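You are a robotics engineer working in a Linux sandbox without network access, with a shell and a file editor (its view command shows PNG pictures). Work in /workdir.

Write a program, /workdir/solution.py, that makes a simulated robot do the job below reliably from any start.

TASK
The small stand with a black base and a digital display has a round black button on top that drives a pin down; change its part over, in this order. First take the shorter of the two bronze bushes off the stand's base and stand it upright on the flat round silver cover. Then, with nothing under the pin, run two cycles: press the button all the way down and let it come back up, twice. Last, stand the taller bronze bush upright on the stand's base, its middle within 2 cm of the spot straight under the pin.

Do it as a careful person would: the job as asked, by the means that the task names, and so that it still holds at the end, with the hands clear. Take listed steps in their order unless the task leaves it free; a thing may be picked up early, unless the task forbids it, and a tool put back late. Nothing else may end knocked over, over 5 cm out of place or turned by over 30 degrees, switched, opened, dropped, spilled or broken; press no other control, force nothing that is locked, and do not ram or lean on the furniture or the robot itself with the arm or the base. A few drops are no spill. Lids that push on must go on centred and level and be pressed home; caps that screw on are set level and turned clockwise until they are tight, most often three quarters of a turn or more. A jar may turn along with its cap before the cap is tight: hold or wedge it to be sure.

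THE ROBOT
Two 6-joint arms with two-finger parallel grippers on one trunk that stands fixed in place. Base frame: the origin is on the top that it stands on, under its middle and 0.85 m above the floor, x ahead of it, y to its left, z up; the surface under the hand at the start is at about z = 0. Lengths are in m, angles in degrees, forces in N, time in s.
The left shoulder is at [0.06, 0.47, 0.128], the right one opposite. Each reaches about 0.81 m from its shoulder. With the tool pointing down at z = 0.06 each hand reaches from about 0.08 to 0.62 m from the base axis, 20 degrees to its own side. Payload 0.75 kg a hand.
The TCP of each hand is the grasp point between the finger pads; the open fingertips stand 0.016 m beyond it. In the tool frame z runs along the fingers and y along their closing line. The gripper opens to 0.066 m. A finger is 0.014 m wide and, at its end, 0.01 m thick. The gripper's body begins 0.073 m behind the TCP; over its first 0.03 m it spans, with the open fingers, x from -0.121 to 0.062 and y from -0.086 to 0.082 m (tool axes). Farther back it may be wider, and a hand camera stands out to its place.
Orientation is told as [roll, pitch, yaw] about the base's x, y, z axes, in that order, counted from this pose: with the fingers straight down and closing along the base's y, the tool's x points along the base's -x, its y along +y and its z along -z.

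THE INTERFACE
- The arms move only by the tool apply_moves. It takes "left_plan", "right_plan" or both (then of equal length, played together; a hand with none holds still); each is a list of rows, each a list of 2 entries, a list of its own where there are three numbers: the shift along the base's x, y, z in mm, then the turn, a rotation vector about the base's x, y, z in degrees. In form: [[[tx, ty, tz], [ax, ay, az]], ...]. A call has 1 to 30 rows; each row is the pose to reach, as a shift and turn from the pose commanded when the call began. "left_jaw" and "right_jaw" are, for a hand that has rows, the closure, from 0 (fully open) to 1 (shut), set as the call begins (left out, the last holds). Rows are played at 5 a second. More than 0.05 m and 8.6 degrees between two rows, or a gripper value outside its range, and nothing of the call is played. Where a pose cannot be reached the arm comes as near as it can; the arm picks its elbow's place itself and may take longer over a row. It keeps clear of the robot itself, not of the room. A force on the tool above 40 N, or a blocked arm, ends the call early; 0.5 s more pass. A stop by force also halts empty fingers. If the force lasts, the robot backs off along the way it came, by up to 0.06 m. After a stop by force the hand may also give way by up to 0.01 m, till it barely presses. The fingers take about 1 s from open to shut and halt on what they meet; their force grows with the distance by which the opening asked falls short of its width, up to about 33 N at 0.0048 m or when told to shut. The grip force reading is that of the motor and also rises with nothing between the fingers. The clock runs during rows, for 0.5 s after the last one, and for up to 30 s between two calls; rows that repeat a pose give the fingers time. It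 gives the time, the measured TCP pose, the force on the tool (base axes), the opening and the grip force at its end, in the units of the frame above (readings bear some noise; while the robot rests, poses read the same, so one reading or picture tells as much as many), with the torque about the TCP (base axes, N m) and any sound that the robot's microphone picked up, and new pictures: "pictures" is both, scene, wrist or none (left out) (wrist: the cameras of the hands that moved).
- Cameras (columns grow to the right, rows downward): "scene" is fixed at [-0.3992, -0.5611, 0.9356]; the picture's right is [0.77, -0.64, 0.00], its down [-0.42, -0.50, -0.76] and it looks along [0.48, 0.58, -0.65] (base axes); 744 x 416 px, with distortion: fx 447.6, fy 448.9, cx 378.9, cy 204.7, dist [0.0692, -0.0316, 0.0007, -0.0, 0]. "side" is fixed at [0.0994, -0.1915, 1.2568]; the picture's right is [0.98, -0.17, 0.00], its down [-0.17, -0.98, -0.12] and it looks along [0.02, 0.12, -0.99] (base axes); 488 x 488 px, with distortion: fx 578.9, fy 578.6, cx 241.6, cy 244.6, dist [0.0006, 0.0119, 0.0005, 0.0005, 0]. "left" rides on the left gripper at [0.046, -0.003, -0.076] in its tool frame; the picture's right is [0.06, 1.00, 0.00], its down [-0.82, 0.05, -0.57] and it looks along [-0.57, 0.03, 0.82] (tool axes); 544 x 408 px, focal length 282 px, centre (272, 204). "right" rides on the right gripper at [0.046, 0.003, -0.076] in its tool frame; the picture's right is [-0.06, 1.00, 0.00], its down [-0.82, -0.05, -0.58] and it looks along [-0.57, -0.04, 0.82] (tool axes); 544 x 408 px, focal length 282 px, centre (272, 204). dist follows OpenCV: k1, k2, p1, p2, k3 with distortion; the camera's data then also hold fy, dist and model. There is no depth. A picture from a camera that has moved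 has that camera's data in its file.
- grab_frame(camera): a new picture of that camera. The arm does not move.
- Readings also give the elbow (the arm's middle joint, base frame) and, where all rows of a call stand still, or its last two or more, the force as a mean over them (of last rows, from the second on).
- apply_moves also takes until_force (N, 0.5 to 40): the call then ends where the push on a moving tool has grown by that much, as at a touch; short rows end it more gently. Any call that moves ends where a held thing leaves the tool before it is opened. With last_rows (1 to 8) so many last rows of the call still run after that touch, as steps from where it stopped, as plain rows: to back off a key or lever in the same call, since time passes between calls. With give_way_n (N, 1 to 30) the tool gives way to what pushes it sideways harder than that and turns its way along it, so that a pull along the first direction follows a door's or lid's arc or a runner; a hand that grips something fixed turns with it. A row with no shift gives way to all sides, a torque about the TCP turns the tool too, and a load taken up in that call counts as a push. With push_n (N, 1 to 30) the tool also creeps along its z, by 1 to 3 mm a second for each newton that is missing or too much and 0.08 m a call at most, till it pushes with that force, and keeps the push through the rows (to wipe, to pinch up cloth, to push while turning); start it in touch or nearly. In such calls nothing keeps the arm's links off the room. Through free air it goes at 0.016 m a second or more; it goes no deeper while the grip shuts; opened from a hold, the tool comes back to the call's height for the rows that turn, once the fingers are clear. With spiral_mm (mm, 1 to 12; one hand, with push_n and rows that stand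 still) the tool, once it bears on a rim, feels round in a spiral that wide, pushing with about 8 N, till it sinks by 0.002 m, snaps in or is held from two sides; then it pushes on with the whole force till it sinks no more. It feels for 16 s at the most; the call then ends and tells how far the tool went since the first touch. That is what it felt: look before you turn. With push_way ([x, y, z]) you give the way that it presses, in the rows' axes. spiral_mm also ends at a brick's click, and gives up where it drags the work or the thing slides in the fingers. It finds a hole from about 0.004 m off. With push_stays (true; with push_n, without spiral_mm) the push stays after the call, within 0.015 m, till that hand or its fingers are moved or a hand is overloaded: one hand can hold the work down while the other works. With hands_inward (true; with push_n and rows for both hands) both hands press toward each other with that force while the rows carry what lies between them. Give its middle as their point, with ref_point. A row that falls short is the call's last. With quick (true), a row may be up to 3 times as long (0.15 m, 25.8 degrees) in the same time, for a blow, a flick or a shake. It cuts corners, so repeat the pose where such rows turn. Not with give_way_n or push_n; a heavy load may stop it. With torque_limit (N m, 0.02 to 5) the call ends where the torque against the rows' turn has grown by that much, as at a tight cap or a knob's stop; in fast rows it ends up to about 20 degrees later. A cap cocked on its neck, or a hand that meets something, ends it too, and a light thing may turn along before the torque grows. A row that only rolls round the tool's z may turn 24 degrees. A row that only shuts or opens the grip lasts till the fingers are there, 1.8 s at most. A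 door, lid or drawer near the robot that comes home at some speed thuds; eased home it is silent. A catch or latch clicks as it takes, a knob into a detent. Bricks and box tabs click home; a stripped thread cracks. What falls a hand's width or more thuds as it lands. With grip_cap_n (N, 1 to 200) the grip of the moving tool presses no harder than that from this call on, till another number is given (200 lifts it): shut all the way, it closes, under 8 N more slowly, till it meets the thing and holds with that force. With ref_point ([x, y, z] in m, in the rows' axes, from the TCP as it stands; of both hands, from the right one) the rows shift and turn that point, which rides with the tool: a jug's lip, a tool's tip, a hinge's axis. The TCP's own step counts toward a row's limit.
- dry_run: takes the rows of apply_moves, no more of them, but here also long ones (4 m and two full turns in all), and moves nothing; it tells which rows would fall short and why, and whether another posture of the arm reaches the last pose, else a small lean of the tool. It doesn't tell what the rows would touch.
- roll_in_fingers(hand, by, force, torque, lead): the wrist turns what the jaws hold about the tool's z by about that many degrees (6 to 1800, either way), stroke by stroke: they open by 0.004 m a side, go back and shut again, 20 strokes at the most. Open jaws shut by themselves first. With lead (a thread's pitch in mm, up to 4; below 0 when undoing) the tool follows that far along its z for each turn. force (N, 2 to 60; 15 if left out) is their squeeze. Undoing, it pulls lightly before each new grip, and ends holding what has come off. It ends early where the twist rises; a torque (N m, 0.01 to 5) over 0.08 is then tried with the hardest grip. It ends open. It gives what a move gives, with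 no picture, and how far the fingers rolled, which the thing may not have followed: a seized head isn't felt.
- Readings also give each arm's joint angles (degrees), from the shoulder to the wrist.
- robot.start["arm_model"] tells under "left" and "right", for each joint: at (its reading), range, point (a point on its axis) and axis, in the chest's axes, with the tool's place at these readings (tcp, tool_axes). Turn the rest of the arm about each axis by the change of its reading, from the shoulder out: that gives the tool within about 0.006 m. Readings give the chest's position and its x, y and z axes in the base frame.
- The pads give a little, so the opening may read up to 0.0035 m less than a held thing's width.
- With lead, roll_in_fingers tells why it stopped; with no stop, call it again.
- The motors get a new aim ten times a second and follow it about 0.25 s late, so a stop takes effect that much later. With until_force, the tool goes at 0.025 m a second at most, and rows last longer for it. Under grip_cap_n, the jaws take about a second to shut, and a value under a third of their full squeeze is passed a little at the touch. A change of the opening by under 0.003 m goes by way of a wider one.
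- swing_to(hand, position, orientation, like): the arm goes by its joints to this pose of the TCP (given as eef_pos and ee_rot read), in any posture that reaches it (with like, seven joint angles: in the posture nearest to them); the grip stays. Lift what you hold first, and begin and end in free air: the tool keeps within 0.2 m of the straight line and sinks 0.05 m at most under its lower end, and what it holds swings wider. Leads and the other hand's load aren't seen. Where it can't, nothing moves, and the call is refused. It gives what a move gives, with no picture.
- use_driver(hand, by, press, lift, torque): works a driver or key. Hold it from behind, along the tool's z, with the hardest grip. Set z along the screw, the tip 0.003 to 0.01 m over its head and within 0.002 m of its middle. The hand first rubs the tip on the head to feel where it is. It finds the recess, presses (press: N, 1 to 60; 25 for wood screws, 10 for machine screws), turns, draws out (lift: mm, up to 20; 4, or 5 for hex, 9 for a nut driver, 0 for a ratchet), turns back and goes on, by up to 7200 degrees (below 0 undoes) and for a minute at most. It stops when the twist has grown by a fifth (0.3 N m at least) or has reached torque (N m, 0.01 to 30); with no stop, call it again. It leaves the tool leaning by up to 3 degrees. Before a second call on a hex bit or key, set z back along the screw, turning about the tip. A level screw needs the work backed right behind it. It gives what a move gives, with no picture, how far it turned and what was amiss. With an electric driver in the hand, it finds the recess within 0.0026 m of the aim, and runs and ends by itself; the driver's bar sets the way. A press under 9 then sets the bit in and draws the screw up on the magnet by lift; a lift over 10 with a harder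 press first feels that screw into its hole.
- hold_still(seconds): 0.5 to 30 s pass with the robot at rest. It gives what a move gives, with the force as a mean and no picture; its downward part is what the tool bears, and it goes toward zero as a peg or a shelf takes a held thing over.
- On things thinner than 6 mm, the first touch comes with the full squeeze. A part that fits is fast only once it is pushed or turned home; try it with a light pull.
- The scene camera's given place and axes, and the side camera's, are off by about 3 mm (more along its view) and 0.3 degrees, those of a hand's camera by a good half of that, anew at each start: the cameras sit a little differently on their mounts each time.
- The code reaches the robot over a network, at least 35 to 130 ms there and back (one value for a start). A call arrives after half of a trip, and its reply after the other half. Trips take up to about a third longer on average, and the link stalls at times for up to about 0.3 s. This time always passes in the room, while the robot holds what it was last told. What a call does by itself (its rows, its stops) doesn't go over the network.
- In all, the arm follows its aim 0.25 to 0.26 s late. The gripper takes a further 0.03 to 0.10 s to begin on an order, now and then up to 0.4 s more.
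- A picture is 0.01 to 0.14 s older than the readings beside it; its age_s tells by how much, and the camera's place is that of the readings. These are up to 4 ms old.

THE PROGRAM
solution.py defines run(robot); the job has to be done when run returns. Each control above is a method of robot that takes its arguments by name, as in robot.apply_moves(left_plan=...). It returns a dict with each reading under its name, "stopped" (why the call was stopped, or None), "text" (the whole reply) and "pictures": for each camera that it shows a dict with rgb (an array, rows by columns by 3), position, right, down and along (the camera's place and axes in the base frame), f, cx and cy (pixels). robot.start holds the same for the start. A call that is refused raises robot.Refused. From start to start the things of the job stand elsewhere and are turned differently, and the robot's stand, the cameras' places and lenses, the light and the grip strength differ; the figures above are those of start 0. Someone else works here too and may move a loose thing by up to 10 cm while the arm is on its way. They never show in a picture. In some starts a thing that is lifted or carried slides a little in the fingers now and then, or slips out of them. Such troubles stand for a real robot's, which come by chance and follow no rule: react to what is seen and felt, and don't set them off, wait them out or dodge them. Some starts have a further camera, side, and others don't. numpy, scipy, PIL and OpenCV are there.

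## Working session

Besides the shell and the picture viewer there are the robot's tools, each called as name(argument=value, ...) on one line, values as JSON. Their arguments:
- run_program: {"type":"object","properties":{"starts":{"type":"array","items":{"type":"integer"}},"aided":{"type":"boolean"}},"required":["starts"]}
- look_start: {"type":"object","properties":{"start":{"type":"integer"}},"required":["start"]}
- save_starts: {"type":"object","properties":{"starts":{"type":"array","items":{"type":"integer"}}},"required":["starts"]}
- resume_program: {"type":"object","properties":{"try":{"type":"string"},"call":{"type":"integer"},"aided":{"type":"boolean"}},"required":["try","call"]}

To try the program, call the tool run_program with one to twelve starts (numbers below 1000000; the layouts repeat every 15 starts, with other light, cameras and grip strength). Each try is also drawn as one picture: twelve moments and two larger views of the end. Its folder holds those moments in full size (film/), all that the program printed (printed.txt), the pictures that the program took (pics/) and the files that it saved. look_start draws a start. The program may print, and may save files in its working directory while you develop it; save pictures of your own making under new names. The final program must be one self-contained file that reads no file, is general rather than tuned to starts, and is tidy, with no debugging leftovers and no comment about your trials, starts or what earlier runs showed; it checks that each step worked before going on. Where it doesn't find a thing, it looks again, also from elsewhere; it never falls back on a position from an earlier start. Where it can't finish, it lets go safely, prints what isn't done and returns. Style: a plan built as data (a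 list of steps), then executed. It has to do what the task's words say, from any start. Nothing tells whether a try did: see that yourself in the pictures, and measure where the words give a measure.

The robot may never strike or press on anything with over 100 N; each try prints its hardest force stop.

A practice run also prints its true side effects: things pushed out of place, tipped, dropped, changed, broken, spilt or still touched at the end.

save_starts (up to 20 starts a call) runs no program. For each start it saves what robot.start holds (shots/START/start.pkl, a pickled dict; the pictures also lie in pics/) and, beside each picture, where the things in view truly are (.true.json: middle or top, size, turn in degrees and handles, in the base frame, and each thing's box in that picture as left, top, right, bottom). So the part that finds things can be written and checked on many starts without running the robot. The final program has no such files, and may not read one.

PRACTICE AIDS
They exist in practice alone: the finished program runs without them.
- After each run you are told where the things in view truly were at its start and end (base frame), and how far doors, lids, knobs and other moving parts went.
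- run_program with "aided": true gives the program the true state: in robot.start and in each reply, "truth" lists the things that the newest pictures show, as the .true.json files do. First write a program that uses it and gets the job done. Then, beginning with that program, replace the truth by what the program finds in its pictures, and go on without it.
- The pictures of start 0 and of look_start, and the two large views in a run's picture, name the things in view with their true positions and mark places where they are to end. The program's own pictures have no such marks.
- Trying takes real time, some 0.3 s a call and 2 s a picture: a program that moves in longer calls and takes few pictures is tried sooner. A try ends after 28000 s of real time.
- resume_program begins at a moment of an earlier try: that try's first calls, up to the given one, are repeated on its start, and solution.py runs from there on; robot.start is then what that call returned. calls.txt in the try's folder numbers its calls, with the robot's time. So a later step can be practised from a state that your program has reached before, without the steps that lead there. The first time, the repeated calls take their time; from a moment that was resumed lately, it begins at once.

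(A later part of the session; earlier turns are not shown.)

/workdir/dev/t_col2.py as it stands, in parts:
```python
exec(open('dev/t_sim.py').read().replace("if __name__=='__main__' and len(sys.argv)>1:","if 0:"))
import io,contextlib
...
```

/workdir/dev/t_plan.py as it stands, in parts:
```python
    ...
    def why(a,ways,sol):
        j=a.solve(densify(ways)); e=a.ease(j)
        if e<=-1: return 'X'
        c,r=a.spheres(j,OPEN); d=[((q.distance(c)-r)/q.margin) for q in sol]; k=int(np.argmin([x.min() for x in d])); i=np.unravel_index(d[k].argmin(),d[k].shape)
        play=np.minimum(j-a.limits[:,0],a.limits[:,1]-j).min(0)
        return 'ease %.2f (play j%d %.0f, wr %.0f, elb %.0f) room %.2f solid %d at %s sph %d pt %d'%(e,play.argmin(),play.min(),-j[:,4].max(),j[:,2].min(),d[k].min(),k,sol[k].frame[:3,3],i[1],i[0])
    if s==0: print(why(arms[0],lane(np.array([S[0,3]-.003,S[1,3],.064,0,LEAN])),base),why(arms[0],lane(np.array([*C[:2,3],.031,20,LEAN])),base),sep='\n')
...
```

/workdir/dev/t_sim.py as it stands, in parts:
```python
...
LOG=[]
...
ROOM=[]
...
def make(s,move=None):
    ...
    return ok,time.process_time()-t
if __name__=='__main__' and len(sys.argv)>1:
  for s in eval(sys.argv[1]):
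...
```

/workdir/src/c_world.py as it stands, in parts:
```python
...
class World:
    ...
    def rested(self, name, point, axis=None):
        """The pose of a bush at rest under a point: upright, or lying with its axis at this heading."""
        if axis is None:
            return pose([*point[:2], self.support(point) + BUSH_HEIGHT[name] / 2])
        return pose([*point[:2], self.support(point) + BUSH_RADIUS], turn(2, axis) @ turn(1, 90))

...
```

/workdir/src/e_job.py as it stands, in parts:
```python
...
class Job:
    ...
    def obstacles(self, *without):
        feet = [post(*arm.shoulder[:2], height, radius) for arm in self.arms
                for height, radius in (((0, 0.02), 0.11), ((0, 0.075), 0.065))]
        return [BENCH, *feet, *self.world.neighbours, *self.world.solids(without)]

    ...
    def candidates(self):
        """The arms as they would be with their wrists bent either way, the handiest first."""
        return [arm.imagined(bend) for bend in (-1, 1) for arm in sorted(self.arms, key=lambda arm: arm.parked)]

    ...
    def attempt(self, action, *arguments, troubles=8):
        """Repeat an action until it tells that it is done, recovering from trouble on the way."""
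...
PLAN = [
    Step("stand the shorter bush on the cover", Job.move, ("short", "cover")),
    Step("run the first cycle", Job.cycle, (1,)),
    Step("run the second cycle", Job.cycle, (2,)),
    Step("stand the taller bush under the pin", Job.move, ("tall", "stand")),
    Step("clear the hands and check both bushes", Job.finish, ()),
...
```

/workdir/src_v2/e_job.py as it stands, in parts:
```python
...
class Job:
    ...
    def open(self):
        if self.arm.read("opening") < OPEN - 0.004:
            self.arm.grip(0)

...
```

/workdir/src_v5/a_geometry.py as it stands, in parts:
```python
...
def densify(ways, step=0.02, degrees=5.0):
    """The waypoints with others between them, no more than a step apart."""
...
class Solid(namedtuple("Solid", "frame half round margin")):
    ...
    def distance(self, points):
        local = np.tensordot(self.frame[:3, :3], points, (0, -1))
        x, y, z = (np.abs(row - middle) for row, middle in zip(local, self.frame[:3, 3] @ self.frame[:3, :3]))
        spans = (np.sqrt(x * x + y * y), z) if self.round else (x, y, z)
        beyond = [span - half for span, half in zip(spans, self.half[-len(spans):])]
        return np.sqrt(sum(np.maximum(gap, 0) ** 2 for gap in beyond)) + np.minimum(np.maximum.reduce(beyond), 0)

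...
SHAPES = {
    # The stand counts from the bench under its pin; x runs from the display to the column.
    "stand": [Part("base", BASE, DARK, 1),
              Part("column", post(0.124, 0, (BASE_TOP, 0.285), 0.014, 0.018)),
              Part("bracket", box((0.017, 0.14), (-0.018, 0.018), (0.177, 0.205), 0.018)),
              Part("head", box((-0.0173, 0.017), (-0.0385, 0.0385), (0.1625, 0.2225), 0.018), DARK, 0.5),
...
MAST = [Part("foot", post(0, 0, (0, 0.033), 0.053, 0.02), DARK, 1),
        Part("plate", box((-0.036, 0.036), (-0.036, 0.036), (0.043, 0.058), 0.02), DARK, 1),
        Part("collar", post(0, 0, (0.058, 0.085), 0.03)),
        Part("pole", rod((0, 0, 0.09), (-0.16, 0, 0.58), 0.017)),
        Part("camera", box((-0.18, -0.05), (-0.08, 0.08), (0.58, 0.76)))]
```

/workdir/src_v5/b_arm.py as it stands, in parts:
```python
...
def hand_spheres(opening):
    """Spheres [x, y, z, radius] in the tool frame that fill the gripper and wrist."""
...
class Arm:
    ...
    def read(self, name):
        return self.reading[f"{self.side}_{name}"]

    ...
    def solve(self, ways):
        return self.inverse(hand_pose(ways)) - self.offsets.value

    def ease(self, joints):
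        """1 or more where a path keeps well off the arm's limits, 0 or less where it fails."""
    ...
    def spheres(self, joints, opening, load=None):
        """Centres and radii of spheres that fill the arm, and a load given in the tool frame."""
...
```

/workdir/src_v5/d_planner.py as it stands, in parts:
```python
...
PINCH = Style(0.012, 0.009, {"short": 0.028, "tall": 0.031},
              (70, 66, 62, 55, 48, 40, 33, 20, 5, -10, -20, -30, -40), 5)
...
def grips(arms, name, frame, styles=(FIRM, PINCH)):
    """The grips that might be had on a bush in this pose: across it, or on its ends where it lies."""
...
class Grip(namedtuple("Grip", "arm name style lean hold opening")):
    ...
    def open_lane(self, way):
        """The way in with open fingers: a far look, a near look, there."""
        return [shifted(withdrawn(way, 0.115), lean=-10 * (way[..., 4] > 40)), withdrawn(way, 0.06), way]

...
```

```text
truly, at the start (base frame, m): bronze bush middle [0.33, -0.065, 0.061], turned -90.0 degrees; bearing cover middle [0.117, -0.171, 0.006], turned -9.0 degrees; gauge plunger middle [0.333, -0.065, 0.203], slid to -0.0 (shut 0.0, open 0.07); bronze bush middle [0.061, 0.137, 0.025], turned -2.0 degrees; gauge table top [0.333, -0.065, 0.045], turned 180.0 degrees; metal ring middle [0.39, 0.325, 0.135], turned -100.0 degrees; metal ring middle [0.39, 0.65, 0.135], turned -86.0 degrees; twenty-eighth bench conveyor roller middle [0.39, 0.47, 0.044], turned to 0.0 degrees (shut 0.0, open 360.0); twenty-seventh bench conveyor roller middle [0.39, 0.515, 0.044], turned to 0.0 degrees (shut 0.0, open 360.0); twenty-ninth bench conveyor roller middle [0.39, 0.424, 0.044], turned to -0.0 degrees (shut 0.0, open 360.0); bench scale middle [0.372, -0.46, 0.03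], turned -90.0 degrees; tare button middle [0.207, -0.535, 0.042], slid to -0.0 (shut 0.0, open 0.002); twenty-sixth bench conveyor roller middle [0.39, 0.561, 0.044], turned to 0.0 degrees (shut 0.0, open 360.0); thirtieth bench conveyor roller middle [0.39, 0.378, 0.044], turned to -0.0 degrees (shut 0.0, open 360.0); twenty-fifth bench conveyor roller middle [0.39, 0.607, 0.044], turned to 0.0 degrees (shut 0.0, open 360.0); thirty-first bench conveyor roller middle [0.39, 0.332, 0.044], turned to -0.0 degrees (shut 0.0, open 360.0)
truly, at the end (base frame, m): bronze bush middle [0.117, -0.166, 0.028], turned -89.0 degrees; bearing cover middle [0.117, -0.171, 0.006], turned -9.0 degrees; gauge plunger middle [0.333, -0.065, 0.203], slid to -0.0 (shut 0.0, open 0.07); bronze bush middle [0.334, -0.066, 0.07], turned -9.0 degrees; gauge table top [0.333, -0.065, 0.045], turned -180.0 degrees; metal ring middle [0.39, 0.325, 0.135], turned -100.0 degrees; metal ring middle [0.39, 0.65, 0.135], turned -86.0 degrees; tare button middle [0.207, -0.535, 0.042], slid to -0.0 (shut 0.0, open 0.002); twenty-eighth bench conveyor roller middle [0.39, 0.47, 0.044], turned to 0.0 degrees (shut 0.0, open 360.0); twenty-seventh bench conveyor roller middle [0.39, 0.515, 0.044], turned to 0.0 degrees (shut 0.0, open 360.0); twenty-ninth bench conveyor roller middle [0.39, 0.424, 0.044], turned to -0.0 degrees (shut 0.0, open 360.0); twenty-sixth bench conveyor roller middle [0.39, 0.561, 0.044], turned to 0.0 degrees (shut 0.0, open 360.0); thirtieth bench conveyor roller middle [0.39, 0.378, 0.044], turned to -0.0 degrees (shut 0.0, open 360.0); bench scale middle [0.372, -0.46, 0.03], turned -90.0 degrees; twenty-fifth bench conveyor roller middle [0.39, 0.607, 0.044], turned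 to 0.0 degrees (shut 0.0, open 360.0); thirty-first bench conveyor roller middle [0.39, 0.332, 0.044], turned to -0.0 degrees (shut 0.0, open 360.0)
truly, parts that move: gauge plunger slides from 0 (shut) to 70 (open) mm: -0 at the start, -0 to 70 on the way, -0 at the end; twenty-eighth bench conveyor roller turns from 0 (shut) to 360 (open) degrees: 0 at the start, 0 to 0 on the way, 0 at the end; twenty-seventh bench conveyor roller turns from 0 (shut) to 360 (open) degrees: 0 at the start, 0 to 0 on the way, 0 at the end; twenty-ninth bench conveyor roller turns from 0 (shut) to 360 (open) degrees: -0 at the start, -0 to -0 on the way, -0 at the end; tare button slides from 0 (shut) to 2 (open) mm: -0 at the start, -0 to -0 on the way, -0 at the end; twenty-sixth bench conveyor roller turns from 0 (shut) to 360 (open) degrees: 0 at the start, 0 to 0 on the way, 0 at the end; thirtieth bench conveyor roller turns from 0 (shut) to 360 (open) degrees: -0 at the start, -0 to -0 on the way, -0 at the end; twenty-fifth bench conveyor roller turns from 0 (shut) to 360 (open) degrees: 0 at the start, 0 to 0 on the way, 0 at the end
Done: stand the shorter bush on the cover
Done: run the first cycle
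Done: run the second cycle
Trouble: the taller bush lies otherwise than planned
Done: stand the taller bush under the pin
Done: clear the hands and check both bushes

start 109: the program ran to its end; ended at 810 s after 362 calls; force stops 0; side effects: none; picture: runs/026_start109/film.png
truly, at the start (base frame, m): bronze bush middle [0.33, -0.115, 0.061], turned -90.0 degrees; bearing cover middle [0.162, -0.206, 0.006], turned 169.0 degrees; gauge plunger middle [0.333, -0.115, 0.203], slid to -0.0 (shut 0.0, open 0.07); bronze bush middle [0.091, -0.074, 0.025], turned -2.0 degrees; gauge table top [0.333, -0.115, 0.045], turned 180.0 degrees; metal ring middle [0.39, 0.425, 0.135], turned -100.0 degrees; thirtieth bench conveyor roller middle [0.39, 0.478, 0.044], turned to -0.0 degrees (shut 0.0, open 360.0); thirty-first bench conveyor roller middle [0.39, 0.432, 0.044], turned to -0.0 degrees (shut 0.0, open 360.0); twenty-ninth bench conveyor roller middle [0.39, 0.524, 0.044], turned to -0.0 degrees (shut 0.0, open 360.0); bench scale middle [0.372, -0.51, 0.03], turned -90.0 degrees; thirty-second bench conveyor roller middle [0.39, 0.387, 0.044], turned to -0.0 degrees (shut 0.0, open 360.0); twenty-eighth bench conveyor roller middle [0.39, 0.57, 0.044], turned to 0.0 degrees (shut 0.0, open 360.0); tare button middle [0.207, -0.585, 0.042], slid to -0.0 (shut 0.0, open 0.002); thirty-third bench conveyor roller middle [0.39, 0.341, 0.044], turned to -0.0 degrees (shut 0.0, open 360.0); twenty-seventh bench conveyor roller middle [0.39, 0.615, 0.044], turned to 0.0 degrees (shut 0.0, open 360.0); thirty-fourth bench conveyor roller middle [0.39, 0.295, 0.044], turned to 0.0 degrees (shut 0.0, open 360.0)
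truly, at the end (base frame, m): bronze bush middle [0.163, -0.208, 0.028], turned -129.0 degrees; bearing cover middle [0.162, -0.206, 0.006], turned 169.0 degrees; gauge plunger middle [0.333, -0.115, 0.203], slid to -0.0 (shut 0.0, open 0.07); bronze bush middle [0.335, -0.115, 0.07], turned -62.0 degrees; gauge table top [0.333, -0.115, 0.045], turned -180.0 degrees; metal ring middle [0.39, 0.425, 0.135], turned -100.0 degrees; thirtieth bench conveyor roller middle [0.39, 0.478, 0.044], turned to -0.0 degrees (shut 0.0, open 360.0); thirty-first bench conveyor roller middle [0.39, 0.432, 0.044], turned to -0.0 degrees (shut 0.0, open 360.0); twenty-ninth bench conveyor roller middle [0.39, 0.524, 0.044], turned to -0.0 degrees (shut 0.0, open 360.0); thirty-second bench conveyor roller middle [0.39, 0.387, 0.044], turned to -0.0 degrees (shut 0.0, open 360.0); twenty-eighth bench conveyor roller middle [0.39, 0.57, 0.044], turned to 0.0 degrees (shut 0.0, open 360.0); thirty-third bench conveyor roller middle [0.39, 0.341, 0.044], turned to -0.0 degrees (shut 0.0, open 360.0); twenty-seventh bench conveyor roller middle [0.39, 0.615, 0.044], turned to 0.0 degrees (shut 0.0, open 360.0); thirty-fourth bench conveyor roller middle [0.39, 0.295, 0.044], turned to 0.0 degrees (shut 0.0, open 360.0); metal ring middle [0.39, 0.75, 0.135], turned -86.0 degrees; twenty-sixth bench conveyor roller middle [0.39, 0.661, 0.044], turned to 0.0 degrees (shut 0.0, open 360.0)
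truly, parts that move: gauge plunger slides from 0 (shut) to 70 (open) mm: -0 at the start, -0 to 70 on the way, -0 at the end; thirtieth bench conveyor roller turns from 0 (shut) to 360 (open) degrees: -0 at the start, -0 to -0 on the way, -0 at the end; thirty-first bench conveyor roller turns from 0 (shut) to 360 (open) degrees: -0 at the start, -0 to -0 on the way, -0 at the end; twenty-ninth bench conveyor roller turns from 0 (shut) to 360 (open) degrees: -0 at the start, -0 to -0 on the way, -0 at the end; thirty-second bench conveyor roller turns from 0 (shut) to 360 (open) degrees: -0 at the start, -0 to -0 on the way, -0 at the end; twenty-eighth bench conveyor roller turns from 0 (shut) to 360 (open) degrees: 0 at the start, 0 to 0 on the way, 0 at the end; tare button slides from 0 (shut) to 2 (open) mm: -0 at the start, -0 to -0 on the way, -0 at the end; thirty-third bench conveyor roller turns from 0 (shut) to 360 (open) degrees: -0 at the start, -0 to -0 on the way, -0 at the end
Trouble: the shorter bush lies otherwise than planned
Trouble: the right hand was stopped in row 9 (right hand): the held thing left the tool; the commanded pose is now the measured one
Trouble: the shorter bush lies otherwise than planned
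Trouble: the right hand was stopped in row 8 (right hand): the held thing left the tool; the commanded pose is now the measured one
Done: stand the shorter bush on the cover
Done: run the first cycle
Done: run the second cycle
Done: stand the taller bush under the pin
Done: clear the hands and check both bushes

start 110: the program ran to its end; ended at 306 s after 145 calls; force stops 0; side effects: none; picture: runs/026_start110/film.png
truly, at the start (base frame, m): bronze bush middle [0.33, -0.088, 0.061], turned -90.0 degrees; bearing cover middle [0.048, -0.237, 0.006], turned -129.0 degrees; gauge plunger middle [0.333, -0.088, 0.203], slid to -0.0 (shut 0.0, open 0.07); bronze bush middle [0.151, -0.005, 0.025], turned 81.0 degrees; gauge table top [0.333, -0.088, 0.045], turned 180.0 degrees; metal ring middle [0.39, 0.325, 0.135], turned -100.0 degrees; metal ring middle [0.39, 0.65, 0.135], turned -86.0 degrees; twenty-eighth bench conveyor roller middle [0.39, 0.47, 0.044], turned to 0.0 degrees (shut 0.0, open 360.0); twenty-seventh bench conveyor roller middle [0.39, 0.515, 0.044], turned to 0.0 degrees (shut 0.0, open 360.0); twenty-ninth bench conveyor roller middle [0.39, 0.424, 0.044], turned to -0.0 degrees (shut 0.0, open 360.0); bench scale middle [0.372, -0.483, 0.03], turned -90.0 degrees; twenty-sixth bench conveyor roller middle [0.39, 0.561, 0.044], turned to 0.0 degrees (shut 0.0, open 360.0); thirtieth bench conveyor roller middle [0.39, 0.378, 0.044], turned to -0.0 degrees (shut 0.0, open 360.0); tare button middle [0.207, -0.558, 0.042], slid to -0.0 (shut 0.0, open 0.002); twenty-fifth bench conveyor roller middle [0.39, 0.607, 0.044], turned to 0.0 degrees (shut 0.0, open 360.0); thirty-first bench conveyor roller middle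 [0.39, 0.332, 0.044], turned to -0.0 degrees (shut 0.0, open 360.0)
truly, at the end (base frame, m): bronze bush middle [0.045, -0.237, 0.028], turned 9.0 degrees; bearing cover middle [0.048, -0.237, 0.006], turned -129.0 degrees; gauge plunger middle [0.333, -0.088, 0.203], slid to -0.0 (shut 0.0, open 0.07); bronze bush middle [0.335, -0.086, 0.07], turned -10.0 degrees; gauge table top [0.333, -0.088, 0.045], turned 180.0 degrees; metal ring middle [0.39, 0.325, 0.135], turned -100.0 degrees; metal ring middle [0.39, 0.65, 0.135], turned -86.0 degrees; twenty-eighth bench conveyor roller middle [0.39, 0.47, 0.044], turned to 0.0 degrees (shut 0.0, open 360.0); twenty-seventh bench conveyor roller middle [0.39, 0.515, 0.044], turned to 0.0 degrees (shut 0.0, open 360.0); twenty-ninth bench conveyor roller middle [0.39, 0.424, 0.044], turned to -0.0 degrees (shut 0.0, open 360.0); twenty-sixth bench conveyor roller middle [0.39, 0.561, 0.044], turned to 0.0 degrees (shut 0.0, open 360.0); thirtieth bench conveyor roller middle [0.39, 0.378, 0.044], turned to -0.0 degrees (shut 0.0, open 360.0); twenty-fifth bench conveyor roller middle [0.39, 0.607, 0.044], turned to 0.0 degrees (shut 0.0, open 360.0); thirty-first bench conveyor roller middle [0.39, 0.332, 0.044], turned to -0.0 degrees (shut 0.0, open 360.0); twenty-fourth bench conveyor roller middle [0.39, 0.653, 0.044], turned to 0.0 degrees (shut 0.0, open 360.0); thirty-second bench conveyor roller middle [0.39, 0.287, 0.044], turned to -0.0 degrees (shut 0.0, open 360.0)
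truly, parts that move: gauge plunger slides from 0 (shut) to 70 (open) mm: -0 at the start, -0 to 70 on the way, -0 at the end; twenty-eighth bench conveyor roller turns from 0 (shut) to 360 (open) degrees: 0 at the start, 0 to 0 on the way, 0 at the end; twenty-seventh bench conveyor roller turns from 0 (shut) to 360 (open) degrees: 0 at the start, 0 to 0 on the way, 0 at the end; twenty-ninth bench conveyor roller turns from 0 (shut) to 360 (open) degrees: -0 at the start, -0 to -0 on the way, -0 at the end; twenty-sixth bench conveyor roller turns from 0 (shut) to 360 (open) degrees: 0 at the start, 0 to 0 on the way, 0 at the end; thirtieth bench conveyor roller turns from 0 (shut) to 360 (open) degrees: -0 at the start, -0 to -0 on the way, -0 at the end; tare button slides from 0 (shut) to 2 (open) mm: -0 at the start, -0 to -0 on the way, -0 at the end; twenty-fifth bench conveyor roller turns from 0 (shut) to 360 (open) degrees: 0 at the start, 0 to 0 on the way, 0 at the end
Trouble: the shorter bush lies otherwise than planned
Done: stand the shorter bush on the cover
Done: run the first cycle
Done: run the second cycle
Done: stand the taller bush under the pin
Done: clear the hands and check both bushes

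start 111: the program ran to its end; ended at 272 s after 130 calls; force stops 0; side effects: none; picture: runs/026_start111/film.png
truly, at the start (base frame, m): bronze bush middle [0.33, 0.073, 0.061], turned -90.0 degrees; bearing cover middle [0.151, 0.032, 0.006], turned -12.0 degrees; gauge plunger middle [0.333, 0.073, 0.203], slid to -0.0 (shut 0.0, open 0.07); bronze bush middle [0.054, 0.165, 0.025], turned -176.0 degrees; gauge table top [0.333, 0.073, 0.045], turned 180.0 degrees; metal ring middle [0.39, 0.425, 0.135], turned -100.0 degrees; thirtieth bench conveyor roller middle [0.39, 0.478, 0.044], turned to -0.0 degrees (shut 0.0, open 360.0); thirty-first bench conveyor roller middle [0.39, 0.432, 0.044], turned to -0.0 degrees (shut 0.0, open 360.0); twenty-ninth bench conveyor roller middle [0.39, 0.524, 0.044], turned to -0.0 degrees (shut 0.0, open 360.0); thirty-second bench conveyor roller middle [0.39, 0.387, 0.044], turned to -0.0 degrees (shut 0.0, open 360.0); tare button middle [0.207, -0.397, 0.042], slid to -0.0 (shut 0.0, open 0.002); twenty-eighth bench conveyor roller middle [0.39, 0.57, 0.044], turned to 0.0 degrees (shut 0.0, open 360.0); thirty-third bench conveyor roller middle [0.39, 0.341, 0.044], turned to -0.0 degrees (shut 0.0, open 360.0); twenty-seventh bench conveyor roller middle [0.39, 0.615, 0.044], turned to 0.0 degrees (shut 0.0, open 360.0); bench scale middle [0.372, -0.322, 0.03], turned -90.0 degrees; metal ring middle [0.39, 0.75, 0.135], turned -86.0 degrees
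truly, at the end (base frame, m): bronze bush middle [0.151, 0.023, 0.028], turned -160.0 degrees; bearing cover middle [0.151, 0.032, 0.006], turned -12.0 degrees; gauge plunger middle [0.333, 0.073, 0.203], slid to -0.0 (shut 0.0, open 0.07); bronze bush middle [0.34, 0.074, 0.07], turned -141.0 degrees; gauge table top [0.333, 0.073, 0.045], turned -180.0 degrees; tare button middle [0.207, -0.397, 0.042], slid to -0.0 (shut 0.0, open 0.002); metal ring middle [0.39, 0.425, 0.135], turned -100.0 degrees; bench scale middle [0.372, -0.322, 0.03], turned -90.0 degrees; thirtieth bench conveyor roller middle [0.39, 0.478, 0.044], turned to -0.0 degrees (shut 0.0, open 360.0); thirty-first bench conveyor roller middle [0.39, 0.432, 0.044], turned to -0.0 degrees (shut 0.0, open 360.0); twenty-ninth bench conveyor roller middle [0.39, 0.524, 0.044], turned to -0.0 degrees (shut 0.0, open 360.0); metal ring middle [0.39, 0.75, 0.135], turned -86.0 degrees; thirty-second bench conveyor roller middle [0.39, 0.387, 0.044], turned to -0.0 degrees (shut 0.0, open 360.0); twenty-eighth bench conveyor roller middle [0.39, 0.57, 0.044], turned to 0.0 degrees (shut 0.0, open 360.0); thirty-third bench conveyor roller middle [0.39, 0.341, 0.044], turned to -0.0 degrees (shut 0.0, open 360.0); twenty-seventh bench conveyor roller middle [0.39, 0.615, 0.044], turned to 0.0 degrees (shut 0.0, open 360.0)
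truly, parts that move: gauge plunger slides from 0 (shut) to 70 (open) mm: -0 at the start, -0 to 70 on the way, -0 at the end; thirtieth bench conveyor roller turns from 0 (shut) to 360 (open) degrees: -0 at the start, -0 to -0 on the way, -0 at the end; thirty-first bench conveyor roller turns from 0 (shut) to 360 (open) degrees: -0 at the start, -0 to -0 on the way, -0 at the end; twenty-ninth bench conveyor roller turns from 0 (shut) to 360 (open) degrees: -0 at the start, -0 to -0 on the way, -0 at the end; thirty-second bench conveyor roller turns from 0 (shut) to 360 (open) degrees: -0 at the start, -0 to -0 on the way, -0 at the end; tare button slides from 0 (shut) to 2 (open) mm: -0 at the start, -0 to -0 on the way, -0 at the end; twenty-eighth bench conveyor roller turns from 0 (shut) to 360 (open) degrees: 0 at the start, 0 to 0 on the way, 0 at the end; thirty-third bench conveyor roller turns from 0 (shut) to 360 (open) degrees: -0 at the start, -0 to -0 on the way, -0 at the end
Trouble: the shorter bush lies otherwise than planned
Done: stand the shorter bush on the cover
Done: run the first cycle
Done: run the second cycle
Done: stand the taller bush under the pin
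Done: clear the hands and check both bushes
```

```bash
cd /workdir; for s in 100 109 107 111 103 110; do python3 dev/sum.py 026_start$s | cut -c1-260; done
```

```text
026_start100 
  PICK short right r0.79 h0. l63. [3:st.89 sh.90] [4:sh.76] [5:sh.86] [6:sh.82] 
  !! the right hand was stopped in row 9 (right hand): the held thi 
  PICK short right r0.79 h-20. l63. [9:st.78 sh.90] [10:sh.79] [11:sh.82] [12:sh.79] 
  PUT cover h0. l63. [15:sh.87 st.73 co.76] [16:sh.86 co.91] [17:sh.84] lowe-0.8 [18:st.73 sh.87 co.92] [21:st.84] disp9.00 
  PRESS h0. l50. lowe-0.4 [22:st.84] disp0.98 [25:st.85] disp0.98 
  PRESS h0. l50. lowe-1.0 [26:st.85] disp0.99 
  PICK tall right r1.00 h60. l63. [29:ta.83] [30:ta.85] [31:ta.82] [32:ta.82] 
  PUT stand h0. l63. [35:ta.87] SLID5.6 [35:st.85] [36:ta.90 st.94] [37:ta.90] lowe-0.1 [38:st.90 ta.91]
026_start109 
  PICK short right r0.79 h0. l63. [3:st.88 sh.89] [4:sh.84] 
  !! the shorter bush lies otherwise than planned 
  PICK short right r0.72 h-80. l-35. [7:st.75 sh.78] [8:sh.82] [9:sh.66] [10:sh.51] 
  !! the right hand was stopped in row 9 (right hand): the held thi 
  PICK short right* r1.00 h80. l20. [13:st.83 sh.72] labe0.0 
  !! the shorter bush lies otherwise than planned 
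  PICK short right* r0.99 h-103.066 l-10. [16:st.83 sh.76] labe-0.0 [17:sh.75] labe-0.0 [18:sh.75] labe-0.0 [19:sh.81] 
  PUT None h-180. l-10. [22:sh.83] [23:sh.81] [24:sh.77] lowe-1.3 [25:sh.87] labe-0.0 
  PICK short right r1.00 h-0.686 l-35. [28:sh.80] labe-0.0 [29:sh.72] labe-0.0 [30:sh.85] labe-0.0 [31:sh.72] 
  PUT None h10. l55. [34:sh.89 st.68] [35:sh.86] [36:sh.73] lowe2.6 [37:st.65 sh.88] labe-0.0 
  INSPECT short [40:st.42 sh.90] labe-0.0 [41:st.70 sh.92] labe-0.0 NOGO NOGO NOGO NOGO [42:sh.93] labe0.0 [43:sh.94] labe-0.0 [44:sh.92] labe-0.0 [45:sh.93] labe-1.0 
  PICK short right r1.00 h0. l-35. [46:sh.47] [47:sh.49] [48:sh.51] [49:sh.37] 
  PUT None h0. l55. [52:sh.35 st.32] [53:sh.39] [54:sh.38] lowe2.1 [55:st.77 sh.62] 
  PICK short right r1.00 h-2.627 l-27. [58:sh.81] [59:sh.86] [60:sh.84] [61:sh.90] 
  !! the right hand was stopped in row 8 (right hand): the held thi 
  PICK short right r1.00 h-0.358 l-35. [64:sh.80] labe1.0 [65:sh.74] [66:sh.79] [67:sh.71] 
  PUT cover h0. l55. [70:sh.84 st.76 co.62] [73:sh.82 co.58] [76:sh.65] lowe-0.4 [77:st.83 sh.87 co.65] [82:st.87] disp9.00 
  PRESS h0. l50. lowe-2.3 [83:st.86] disp0.95 [86:st.86] disp0.90 
  PRESS h0. l50. lowe-2.0 [87:st.86] disp1.00 
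  PICK tall right r0.94 h60. l63. [90:ta.87] [91:ta.92] [92:ta.87] [93:ta.81] 
  PUT stand h0. l63. [96:ta.80 st.91] [97:ta.77 st.89] [98:ta.78] lowe-0.6 [99:st.92 ta.90]
026_start107 
  PICK short right r0.79 h0. l63. [3:st.87 sh.90] [4:sh.79] 
  !! the shorter bush lies otherwise than planned 
  PICK short right r0.69 h90. l55. [7:st.57 sh.88] [8:sh.87] [9:sh.79] [10:sh.75] 
  PUT cover h170. l55. [13:sh.86 co.95] [14:sh.80 co.86] [15:sh.76] lowe-0.2 [16:sh.93 co.97] [19:st.85] disp9.00 
  PRESS h0. l50. lowe2.1 [20:st.83] disp0.97 [23:st.86] disp0.96 
  PRESS h0. l50. lowe2.5 [24:st.87] disp1.00 
  PICK tall right r1.00 h30. l63. [27:st.79 ta.92] [28:ta.92] [29:ta.89] [30:ta.79] 
  PUT stand h0. l63. [33:ta.85 st.84] [34:ta.78 st.85] [35:ta.81] lowe0.2 [36:st.85 ta.87]
026_start111 
  PICK short left r0.79 h0. l63. [3:st.74 sh.91] [4:sh.72] 
  !! the shorter bush lies otherwise than planned 
  PICK short left* r0.31 h5. l48. [7:st.71 sh.88] [8:sh.87] [9:sh.79] [10:sh.73] 
  PUT cover h-55. l48. [13:sh.89 co.94] [14:sh.70 co.85] [15:sh.72] lowe0.8 [16:st.94 sh.92 co.96] [19:st.78] disp9.00 
  PRESS h-10. l50. lowe0.0 [20:st.80] disp0.97 [23:st.79] disp0.99 
  PRESS h-10. l50. lowe1.7 [24:st.79] disp0.99 
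  PICK tall left r1.00 h-30. l63. [27:st.51 ta.83] [28:ta.87] [29:ta.89] [30:ta.81] 
  PUT stand h0. l63. [33:ta.87] SLID22.3 [33:st.72] [34:ta.90 st.76] [35:ta.88] lowe1.4 [36:st.73 ta.91]
026_start103 
  PICK short right r0.79 h0. l63. [3:st.82 sh.88] [4:sh.83] 
  !! the shorter bush lies otherwise than planned 
  PICK short right r0.53 h80. l63. [7:st.49 sh.85] [8:sh.78] [9:sh.73] [10:sh.91] 
  PUT cover h60. l63. [13:sh.92 st.84 co.77] [14:sh.86 co.76] [15:sh.89] lowe-0.3 [16:st.75 sh.89 co.64] [21:st.80] disp9.00 
  PRESS h10. l50. lowe0.7 [22:st.80] disp0.99 [25:st.80] disp0.99 
  PRESS h10. l50. lowe0.3 [26:st.82] disp1.00 
  PICK tall left r0.97 h0. l63. [29:st.35 ta.88] [30:ta.86] [31:ta.82] [32:ta.82] 
  PUT stand h0. l63. [35:ta.83 st.78] [36:ta.78 st.74] [37:ta.80] lowe-1.2 [38:st.82 ta.90]
026_start110 
  PICK short right r0.79 h0. l63. [3:st.80 sh.89] [4:sh.76] 
  !! the shorter bush lies otherwise than planned 
  PICK short right r0.69 h90. l55. [7:st.60 sh.86] [8:sh.87] [9:sh.81] [10:sh.77] 
  PUT cover h-170. l55. [13:sh.89 co.91] [14:sh.84 co.81] [15:sh.83] lowe-1.5 [16:sh.94 co.90] [19:st.84] disp9.00 
  PRESS h10. l50. lowe1.5 [20:st.85] disp0.98 [23:st.84] disp0.99 
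  PRESS h10. l50. lowe1.8 [24:st.84] disp0.99 
  PICK tall right r1.00 h100. l63. [27:ta.91] [28:ta.84] [29:ta.91] [30:ta.78] 
  PUT stand h10. l63. [33:ta.85 st.89] [34:ta.80 st.79] [35:ta.80] lowe0.6 [36:st.87 ta.89]
```

View /workdir/runs/026_start109/film.png

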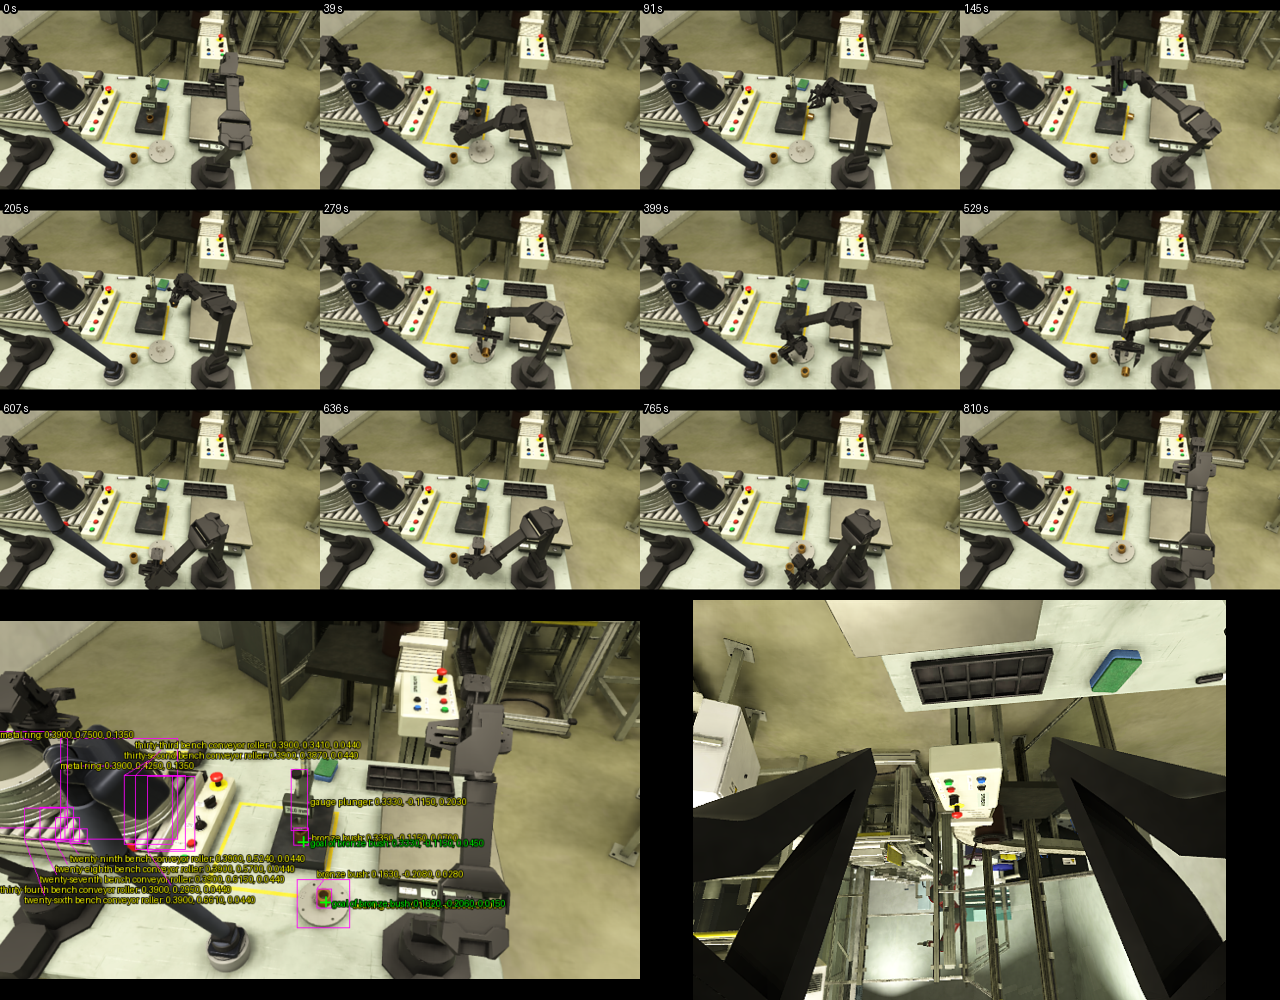

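```bash
cd /workdir; python3 dev/ov.py 026_start109 4 0.7 9 10 46 48 49 53 61 70; grep -n "grip r 0 \|STOPPED\|hold " runs/026_start109/log.txt | cut -c1-150 | head -24
```

```text
85: grip r 0 -> 0.0385
89:   hold [-3.6  0.7  6.3] slid 1.3 tilt 0.5
90: STOPPED stopped in row 9 (right hand): the held thing left the tool; the commanded pose is now the measured one time_s: 87.0 left_eef_pos: [0.3005
224: grip r 0 -> 0.0394
228:   hold [-4.9  0.7  8.1] slid 0.7 tilt 89.8
246:   hold [-6.1  0.3 10.7] slid 2.9 tilt 89.9
253:   hold [-6.1  0.4 10.9] slid 0.3 tilt 89.6
259:   hold [-5.7  0.  10.7] slid 0.6 tilt 90.0
321: grip r 0 -> 0.0396
325:   hold [2.3 1.4 4.8] slid 2.5 tilt 89.7
343:   hold [0.7 1.2 6.3] slid 2.2 tilt 0.2
352:   hold [1.2 1.1 6.4] slid 0.6 tilt 0.3
358:   hold [0.5 1.2 6.3] slid 0.7 tilt 0.3
519: grip r 0 -> 0.0388
523:   hold [-4.6  0.   6.6] slid 0.0 tilt 0.4
541:   hold [-4.6  0.   6.6] slid 0.0 tilt 89.6
550:   hold [-4.6  0.   6.6] slid 0.0 tilt 90.0
556:   hold [-4.6  0.   6.6] slid 0.0 tilt 89.8
627: grip r 0 -> 0.0397
631:   hold [1.5 0.9 8.8] slid 1.7 tilt 90.0
632: STOPPED stopped in row 8 (right hand): the held thing left the tool; the commanded pose is now the measured one time_s: 540.8 left_eef_pos: [0.30
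718: grip r 0 -> 0.0392
722:   hold [2.7 1.6 6. ] slid 2.2 tilt 90.0
740:   hold [1.2 1.2 8.2] slid 2.8 tilt 0.3
```

View /tmp/m.png

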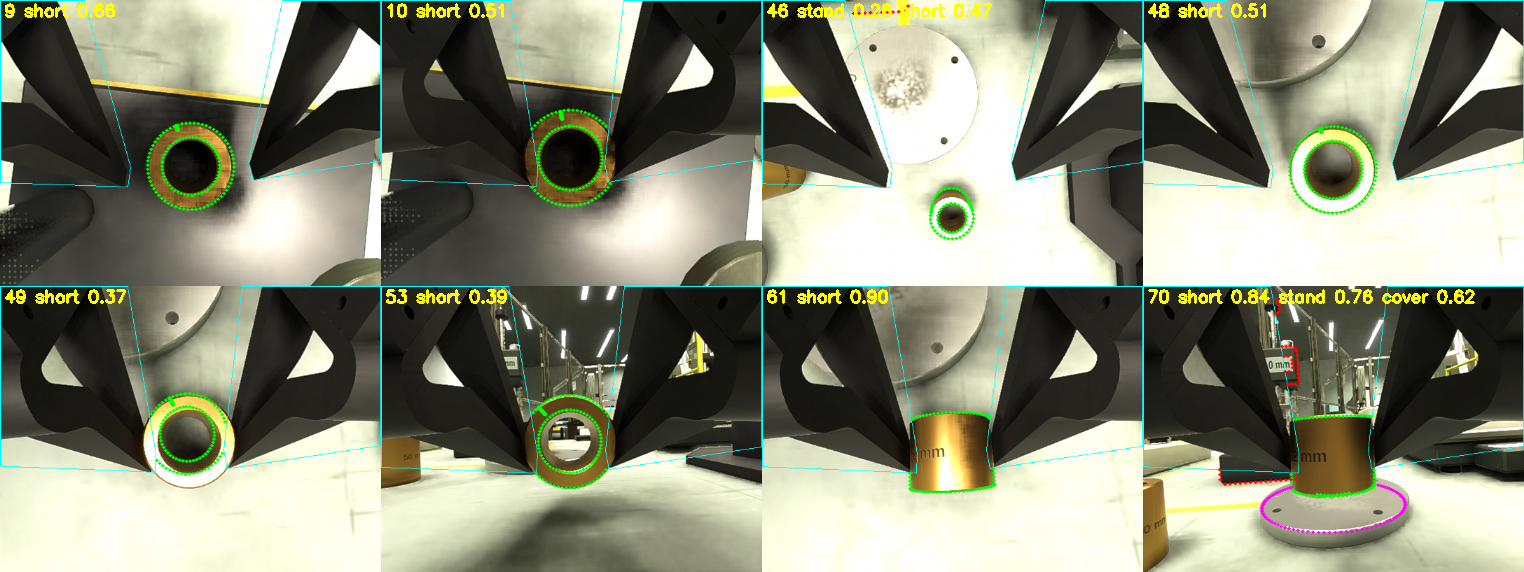

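```bash
cd /workdir; export OMP_NUM_THREADS=1; for d in runs/0[12]*; do n=${d#runs/}; [ ${n%%_*} -ge 016 ] || continue; grep -a -m1 -B12 "lies otherwise\|is not where" $d/log.txt 2>/dev/null | grep -a "fit .* W sc 0\.[6-9].* d \[" | tail -1 | awk -v n=$n '{s=$0; sub(/.* d \[/,"",s); sub(/\].*/,"",s); split(s,a," "); if (a[1]*a[1]+a[2]*a[2]>900) print n,$2,s}'; done; grep -L "side" runs/026*/log.txt; (python3 dev/t_mc.py short "range(1000,1075)" > /tmp/a.txt & python3 dev/t_mc.py short "range(1075,1150)" > /tmp/b.txt; wait); cat /tmp/a.txt /tmp/b.txt | awk '{print $3}' | sort | uniq -c; cat /tmp/a.txt /tmp/b.txt | grep "FAIL\|min 0.[012]" | cut -c1-150
```

```text
017_start20 tall -30.6  38.3   0. 
017_start22 tall -58.8  -4.2   0. 
020_start13 short  68.5 -21.5   0. 
020_start9 short  48.3 -93.2   0. 
021_start1 tall 91.2 22.3  0. 
021_start7 short  84.7 -31.4   0. 
023_start10 short  34.4 -52.    0. 
024_start12 short -41.8 -43.3   0. 
024_start4 short 90.1 -8.   0. 
026_start103 short 55.7 -9.1  0. 
026_start104 short  56.  -29.5   0. 
026_start107 short  51.7 -31.1   0. 
026_start108 tall 28.9 63.3  0. 
026_start109 short  54.3 -35.9   0. 
026_start110 short  29.2 -37.7   0. 
026_start111 short -10.6  47.3   0. 
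      4 FAIL
    146 OK
1011 6 FAIL 3s [10. 53.] min 0.00 |  Trouble: there is no way to take the shorter bush
1012 7 OK 3s [82. -5.] min 0.27 | * r 70 h60 r.27 
1026 6 FAIL 4s [15. 49.] min 0.00 |  Trouble: there is no way to take the shorter bush
1029 9 OK 3s [53. 18.] min 0.29 | * r 70 h95 r.29 
1044 9 OK 4s [91. 19.] min 0.17 | * r 55 h-55 r.17 
1061 11 OK 3s [42. 28.] min 0.26 | * l 62 h-50 r.26 
1071 6 OK 4s [48. 46.] min 0.18 | * l 33 h-70 r.18 
1104 9 OK 3s [42. 22.] min 0.20 | * r 66 h105 r.20 
1109 14 OK 4s [83. 16.] min 0.29 | * r 55 h-60 r.29 
1111 1 OK 5s [83. -5.] min 0.25 | * r 70 h60 r.25 
1123 13 FAIL 4s [13. 51.] min 0.00 |  Trouble: there is no way to take the shorter bush
1124 14 OK 3s [69. 16.] min 0.23 | * r 70 h85 r.23 
1134 9 FAIL 6s [62. 31.] min 0.00 |  Trouble: there is no way to take the shorter bush
1146 6 OK 7s [-4. 53.] min 0.18 | * l 55 h5 r.18 
1149 9 OK 4s [47. 35.] min 0.20 | * r 62 h-45 r.20 
```

```bash
cd /workdir; export OMP_NUM_THREADS=1; cat > dev/t_why.py <<'E'
exec(open('dev/t_sim.py').read().replace("if __name__=='__main__' and len(sys.argv)>1:","if 0:"))
for s,d in eval(sys.argv[1]):
    j=make(s); W=j.world; fr=W.places['short']=W.rested('short',W.places['stand'][:3,3]+np.r_[d,0]/1000)
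    S=j.obstacles('short'); names=['bench']+['feet']*4+['gear%d'%i for i in range(8)]+['rightstrip']+['m'+p.name for p in MAST]+[p.name for n in W.places if n!='short' for p in SHAPES[n] if p.solid.half.all()]
    assert len(names)==len(S); res=[]
    for g in grips(j.candidates(),'short',fr):
        ways=g.ways(fr)
        if not len(ways): continue
        q=g.arm.solve(densify(g.open_lane(ways))); ease=g.arm.ease(q); c,r=g.arm.spheres(np.nan_to_num(q),g.opening)
        D=np.array([(x.distance(c)-r) for x in S]); R=D/np.array([x.margin for x in S])[:,None,None,None]
        room=np.minimum(R.min((0,1,3)),ease)
        for i in np.argsort(-room)[:1]:
            m=R[:,:,i].min((1,2)); o=np.argsort(m)[:3]
            res.append((room[i],g.arm.side[0],g.arm.bend,'*'*(g.style is PINCH),ways[i][3:],'ease %.2f'%ease[i],[(names[k],'%.0fmm'%(D[k,:,i].min()*1000),'step%d'%D[k,:,i].min(1).argmin(),'sph%d'%D[k,:,i].min(0).argmin()) for k in o]))
    print(s,d,len(hand_spheres(.05)))
    for r in sorted(res,key=lambda r:-r[0])[:4]: print('  %.2f'%r[0],*r[1:])
E
python3 dev/t_why.py "[(6,(10,53)),(13,(13,51)),(9,(62,31)),(4,(80,0)),(9,(42,22)),(6,(48,46))]"
```

```text
6 (10, 53) 56
  0.02 l 1 * [120. -30.] ease 1.01 [('gear2', '1mm', 'step7', 'sph24'), ('gear4', '4mm', 'step7', 'sph7'), ('head', '6mm', 'step7', 'sph0')]
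  0.02 l -1 * [120. -30.] ease 0.35 [('gear2', '1mm', 'step7', 'sph24'), ('gear4', '4mm', 'step7', 'sph7'), ('head', '6mm', 'step7', 'sph0')]
  0.02 l -1 * [ 5. 70.] ease 1.94 [('gear2', '1mm', 'step7', 'sph49'), ('gear1', '1mm', 'step7', 'sph50'), ('gear0', '5mm', 'step7', 'sph50')]
  0.02 l 1 * [ 5. 70.] ease 2.49 [('gear2', '1mm', 'step7', 'sph49'), ('gear1', '1mm', 'step7', 'sph50'), ('gear0', '5mm', 'step7', 'sph50')]
13 (13, 51) 56
  0.10 l -1 * [ 5. 70.] ease 1.61 [('foot', '1mm', 'step7', 'sph25'), ('gear1', '4mm', 'step7', 'sph50'), ('gear2', '5mm', 'step7', 'sph49')]
  0.10 l 1 * [ 5. 70.] ease 1.99 [('foot', '1mm', 'step7', 'sph25'), ('gear1', '4mm', 'step7', 'sph50'), ('gear2', '5mm', 'step7', 'sph49')]
  0.10 r 1 * [ 5. 70.] ease 1.97 [('foot', '1mm', 'step7', 'sph25'), ('gear1', '4mm', 'step7', 'sph50'), ('gear2', '5mm', 'step7', 'sph49')]
  0.10 r -1 * [ 5. 70.] ease 1.97 [('foot', '1mm', 'step7', 'sph25'), ('gear1', '4mm', 'step7', 'sph50'), ('gear2', '5mm', 'step7', 'sph49')]
9 (62, 31) 56
  0.23 r 1 * [-60.  48.] ease 0.23 [('gear2', '8mm', 'step7', 'sph0'), ('foot', '4mm', 'step7', 'sph25'), ('head', '12mm', 'step7', 'sph9')]
  0.03 r 1 * [-60.  40.] ease 0.28 [('foot', '0mm', 'step7', 'sph25'), ('head', '1mm', 'step7', 'sph30'), ('bracket', '10mm', 'step7', 'sph7')]
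  -0.00 r 1 * [-45.  66.] ease 1.05 [('gear0', '-0mm', 'step6', 'sph0'), ('gear2', '2mm', 'step7', 'sph55'), ('foot', '1mm', 'step7', 'sph25')]
  -0.00 l -1 * [-45.  66.] ease 0.72 [('gear0', '-0mm', 'step6', 'sph0'), ('gear2', '2mm', 'step7', 'sph55'), ('foot', '1mm', 'step7', 'sph25')]
4 (80, 0) 56
  0.04 l -1 * [-65.  70.] ease 0.24 [('column', '1mm', 'step7', 'sph39'), ('foot', '3mm', 'step7', 'sph25'), ('base', '10mm', 'step7', 'sph0')]
  0.04 l 1 * [-65.  70.] ease 0.24 [('column', '1mm', 'step7', 'sph39'), ('foot', '3mm', 'step7', 'sph25'), ('base', '10mm', 'step7', 'sph0')]
  0.04 r -1 * [65. 70.] ease 1.55 [('column', '1mm', 'step7', 'sph22'), ('foot', '3mm', 'step7', 'sph42'), ('base', '10mm', 'step7', 'sph0')]
  0.04 r 1 * [65. 70.] ease 1.39 [('column', '1mm', 'step7', 'sph22'), ('foot', '3mm', 'step7', 'sph42'), ('base', '10mm', 'step7', 'sph0')]
9 (42, 22) 56
  0.20 r 1 * [105.  66.] ease 2.70 [('foot', '2mm', 'step7', 'sph42'), ('column', '6mm', 'step7', 'sph25'), ('bracket', '6mm', 'step7', 'sph7')]
  0.20 r -1 * [105.  66.] ease 1.85 [('foot', '2mm', 'step7', 'sph42'), ('column', '6mm', 'step7', 'sph25'), ('bracket', '6mm', 'step7', 'sph7')]
  0.12 r 1 * [110.  62.] ease 2.47 [('bracket', '2mm', 'step7', 'sph7'), ('column', '3mm', 'step6', 'sph25'), ('foot', '2mm', 'step7', 'sph42')]
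  0.12 r -1 * [110.  62.] ease 1.65 [('bracket', '2mm', 'step7', 'sph7'), ('column', '3mm', 'step6', 'sph25'), ('foot', '2mm', 'step7', 'sph42')]
6 (48, 46) 56
  0.16 l -1 * [-70.  33.] ease 1.28 [('gear7', '4mm', 'step0', 'sph0'), ('gear2', '6mm', 'step7', 'sph49'), ('bracket', '8mm', 'step7', 'sph7')]
  0.16 l 1 * [-70.  33.] ease 1.28 [('gear7', '4mm', 'step0', 'sph0'), ('gear2', '6mm', 'step7', 'sph49'), ('bracket', '8mm', 'step7', 'sph7')]
  -0.08 l 1 * [-130.   40.] ease 1.43 [('gear2', '-2mm', 'step7', 'sph32'), ('gear7', '-0mm', 'step1', 'sph38'), ('gear1', '15mm', 'step7', 'sph32')]
  -0.08 l -1 * [-130.   40.] ease 0.69 [('gear2', '-2mm', 'step7', 'sph32'), ('gear7', '-0mm', 'step1', 'sph38'), ('gear1', '15mm', 'step7', 'sph32')]
```

```bash
cd /workdir; export OMP_NUM_THREADS=1; cat > dev/t_grid.py <<'E'
exec(open('dev/t_sim.py').read().replace("if __name__=='__main__' and len(sys.argv)>1:","if 0:"))
import io,contextlib
for s in eval(sys.argv[1]):
  print('layout',s,'y=',list(range(24,-41,-8)))
  for x in range(90,29,-10):
    row=[]
    for y in range(24,-41,-8):
        if np.hypot(x-124,y)<35 or np.hypot(x+3,y)<45: row.append('    '); continue
        j=make(s); W=j.world
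        W.places['short']=W.rested('short',W.places['stand'][:3,3]+np.r_[x,y,0]/1000)
        LOG.clear(); ROOM.clear(); step=PLAN[0]; buf=io.StringIO()
        with contextlib.redirect_stdout(buf): ok=j.attempt(step.action,*step.arguments,troubles=1)
        row.append('%3.0f%s'%(100*min(ROOM),'*' if any('PICK*' in l for l in LOG) else ' ') if ok else ' -- ')
    print(x,*row,flush=True)
E
(python3 dev/t_grid.py "[0,6]" > /tmp/a.txt & python3 dev/t_grid.py "[1,13]" > /tmp/b.txt; wait); cat /tmp/a.txt /tmp/b.txt
```

```text
layout 0 y= [24, 16, 8, 0, -8, -16, -24, -32, -40]
90  32*  21*                 75*  58   69   69 
80  50*  32*  22*  --   37*  70*  62   69   69 
70  56*  40*  34*  37*  58*  91*  67   69   69 
60  56*  43*  64*  85*  93*  57   69   69   69 
50  52*  43*  85*  94*  54   63   69   69   69 
40  --   56*                 55   69   69   69 
30                                     69   69 
layout 6 y= [24, 16, 8, 0, -8, -16, -24, -32, -40]
90  --   --                  47*  77*  57   69 
80  30*  25*  --   --   33*  54*  50   62   69 
70  30*  30*  34*  37*  58*  79*  51   69   69 
60  30*  40*  64*  82*  92*  57   69   69   69 
50  30*  36*  82*  94*  53   63   69   69   69 
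40  --   56*                 55   69   69   69 
30                                     69   69 
layout 1 y= [24, 16, 8, 0, -8, -16, -24, -32, -40]
90  58   76*                 76*  58   69   69 
80  78   77*  37*  --   34*  70*  55   69   69 
70  67   78*  58*  37*  58*  91*  67   69   69 
60  66   57   64*  82*  93*  57   69   69   69 
50  66   69*  82*  94*  50   63   69   69   69 
40  68   81*                 52   69   69   69 
30                                     69   69 
layout 13 y= [24, 16, 8, 0, -8, -16, -24, -32, -40]
90  --   --                  62*  52   69   68 
80  30*  --   --   --   37*  77*  55   69   68 
70  30*  30*  34*  31*  63*  91*  67   69   68 
60  30*  30*  68*  86*  83*  57   69   69   68 
50  30*  30*  87*  94*  53   63   69   69   72 
40  --   56*                 52   69   69   72 
30                                     69   54 
```

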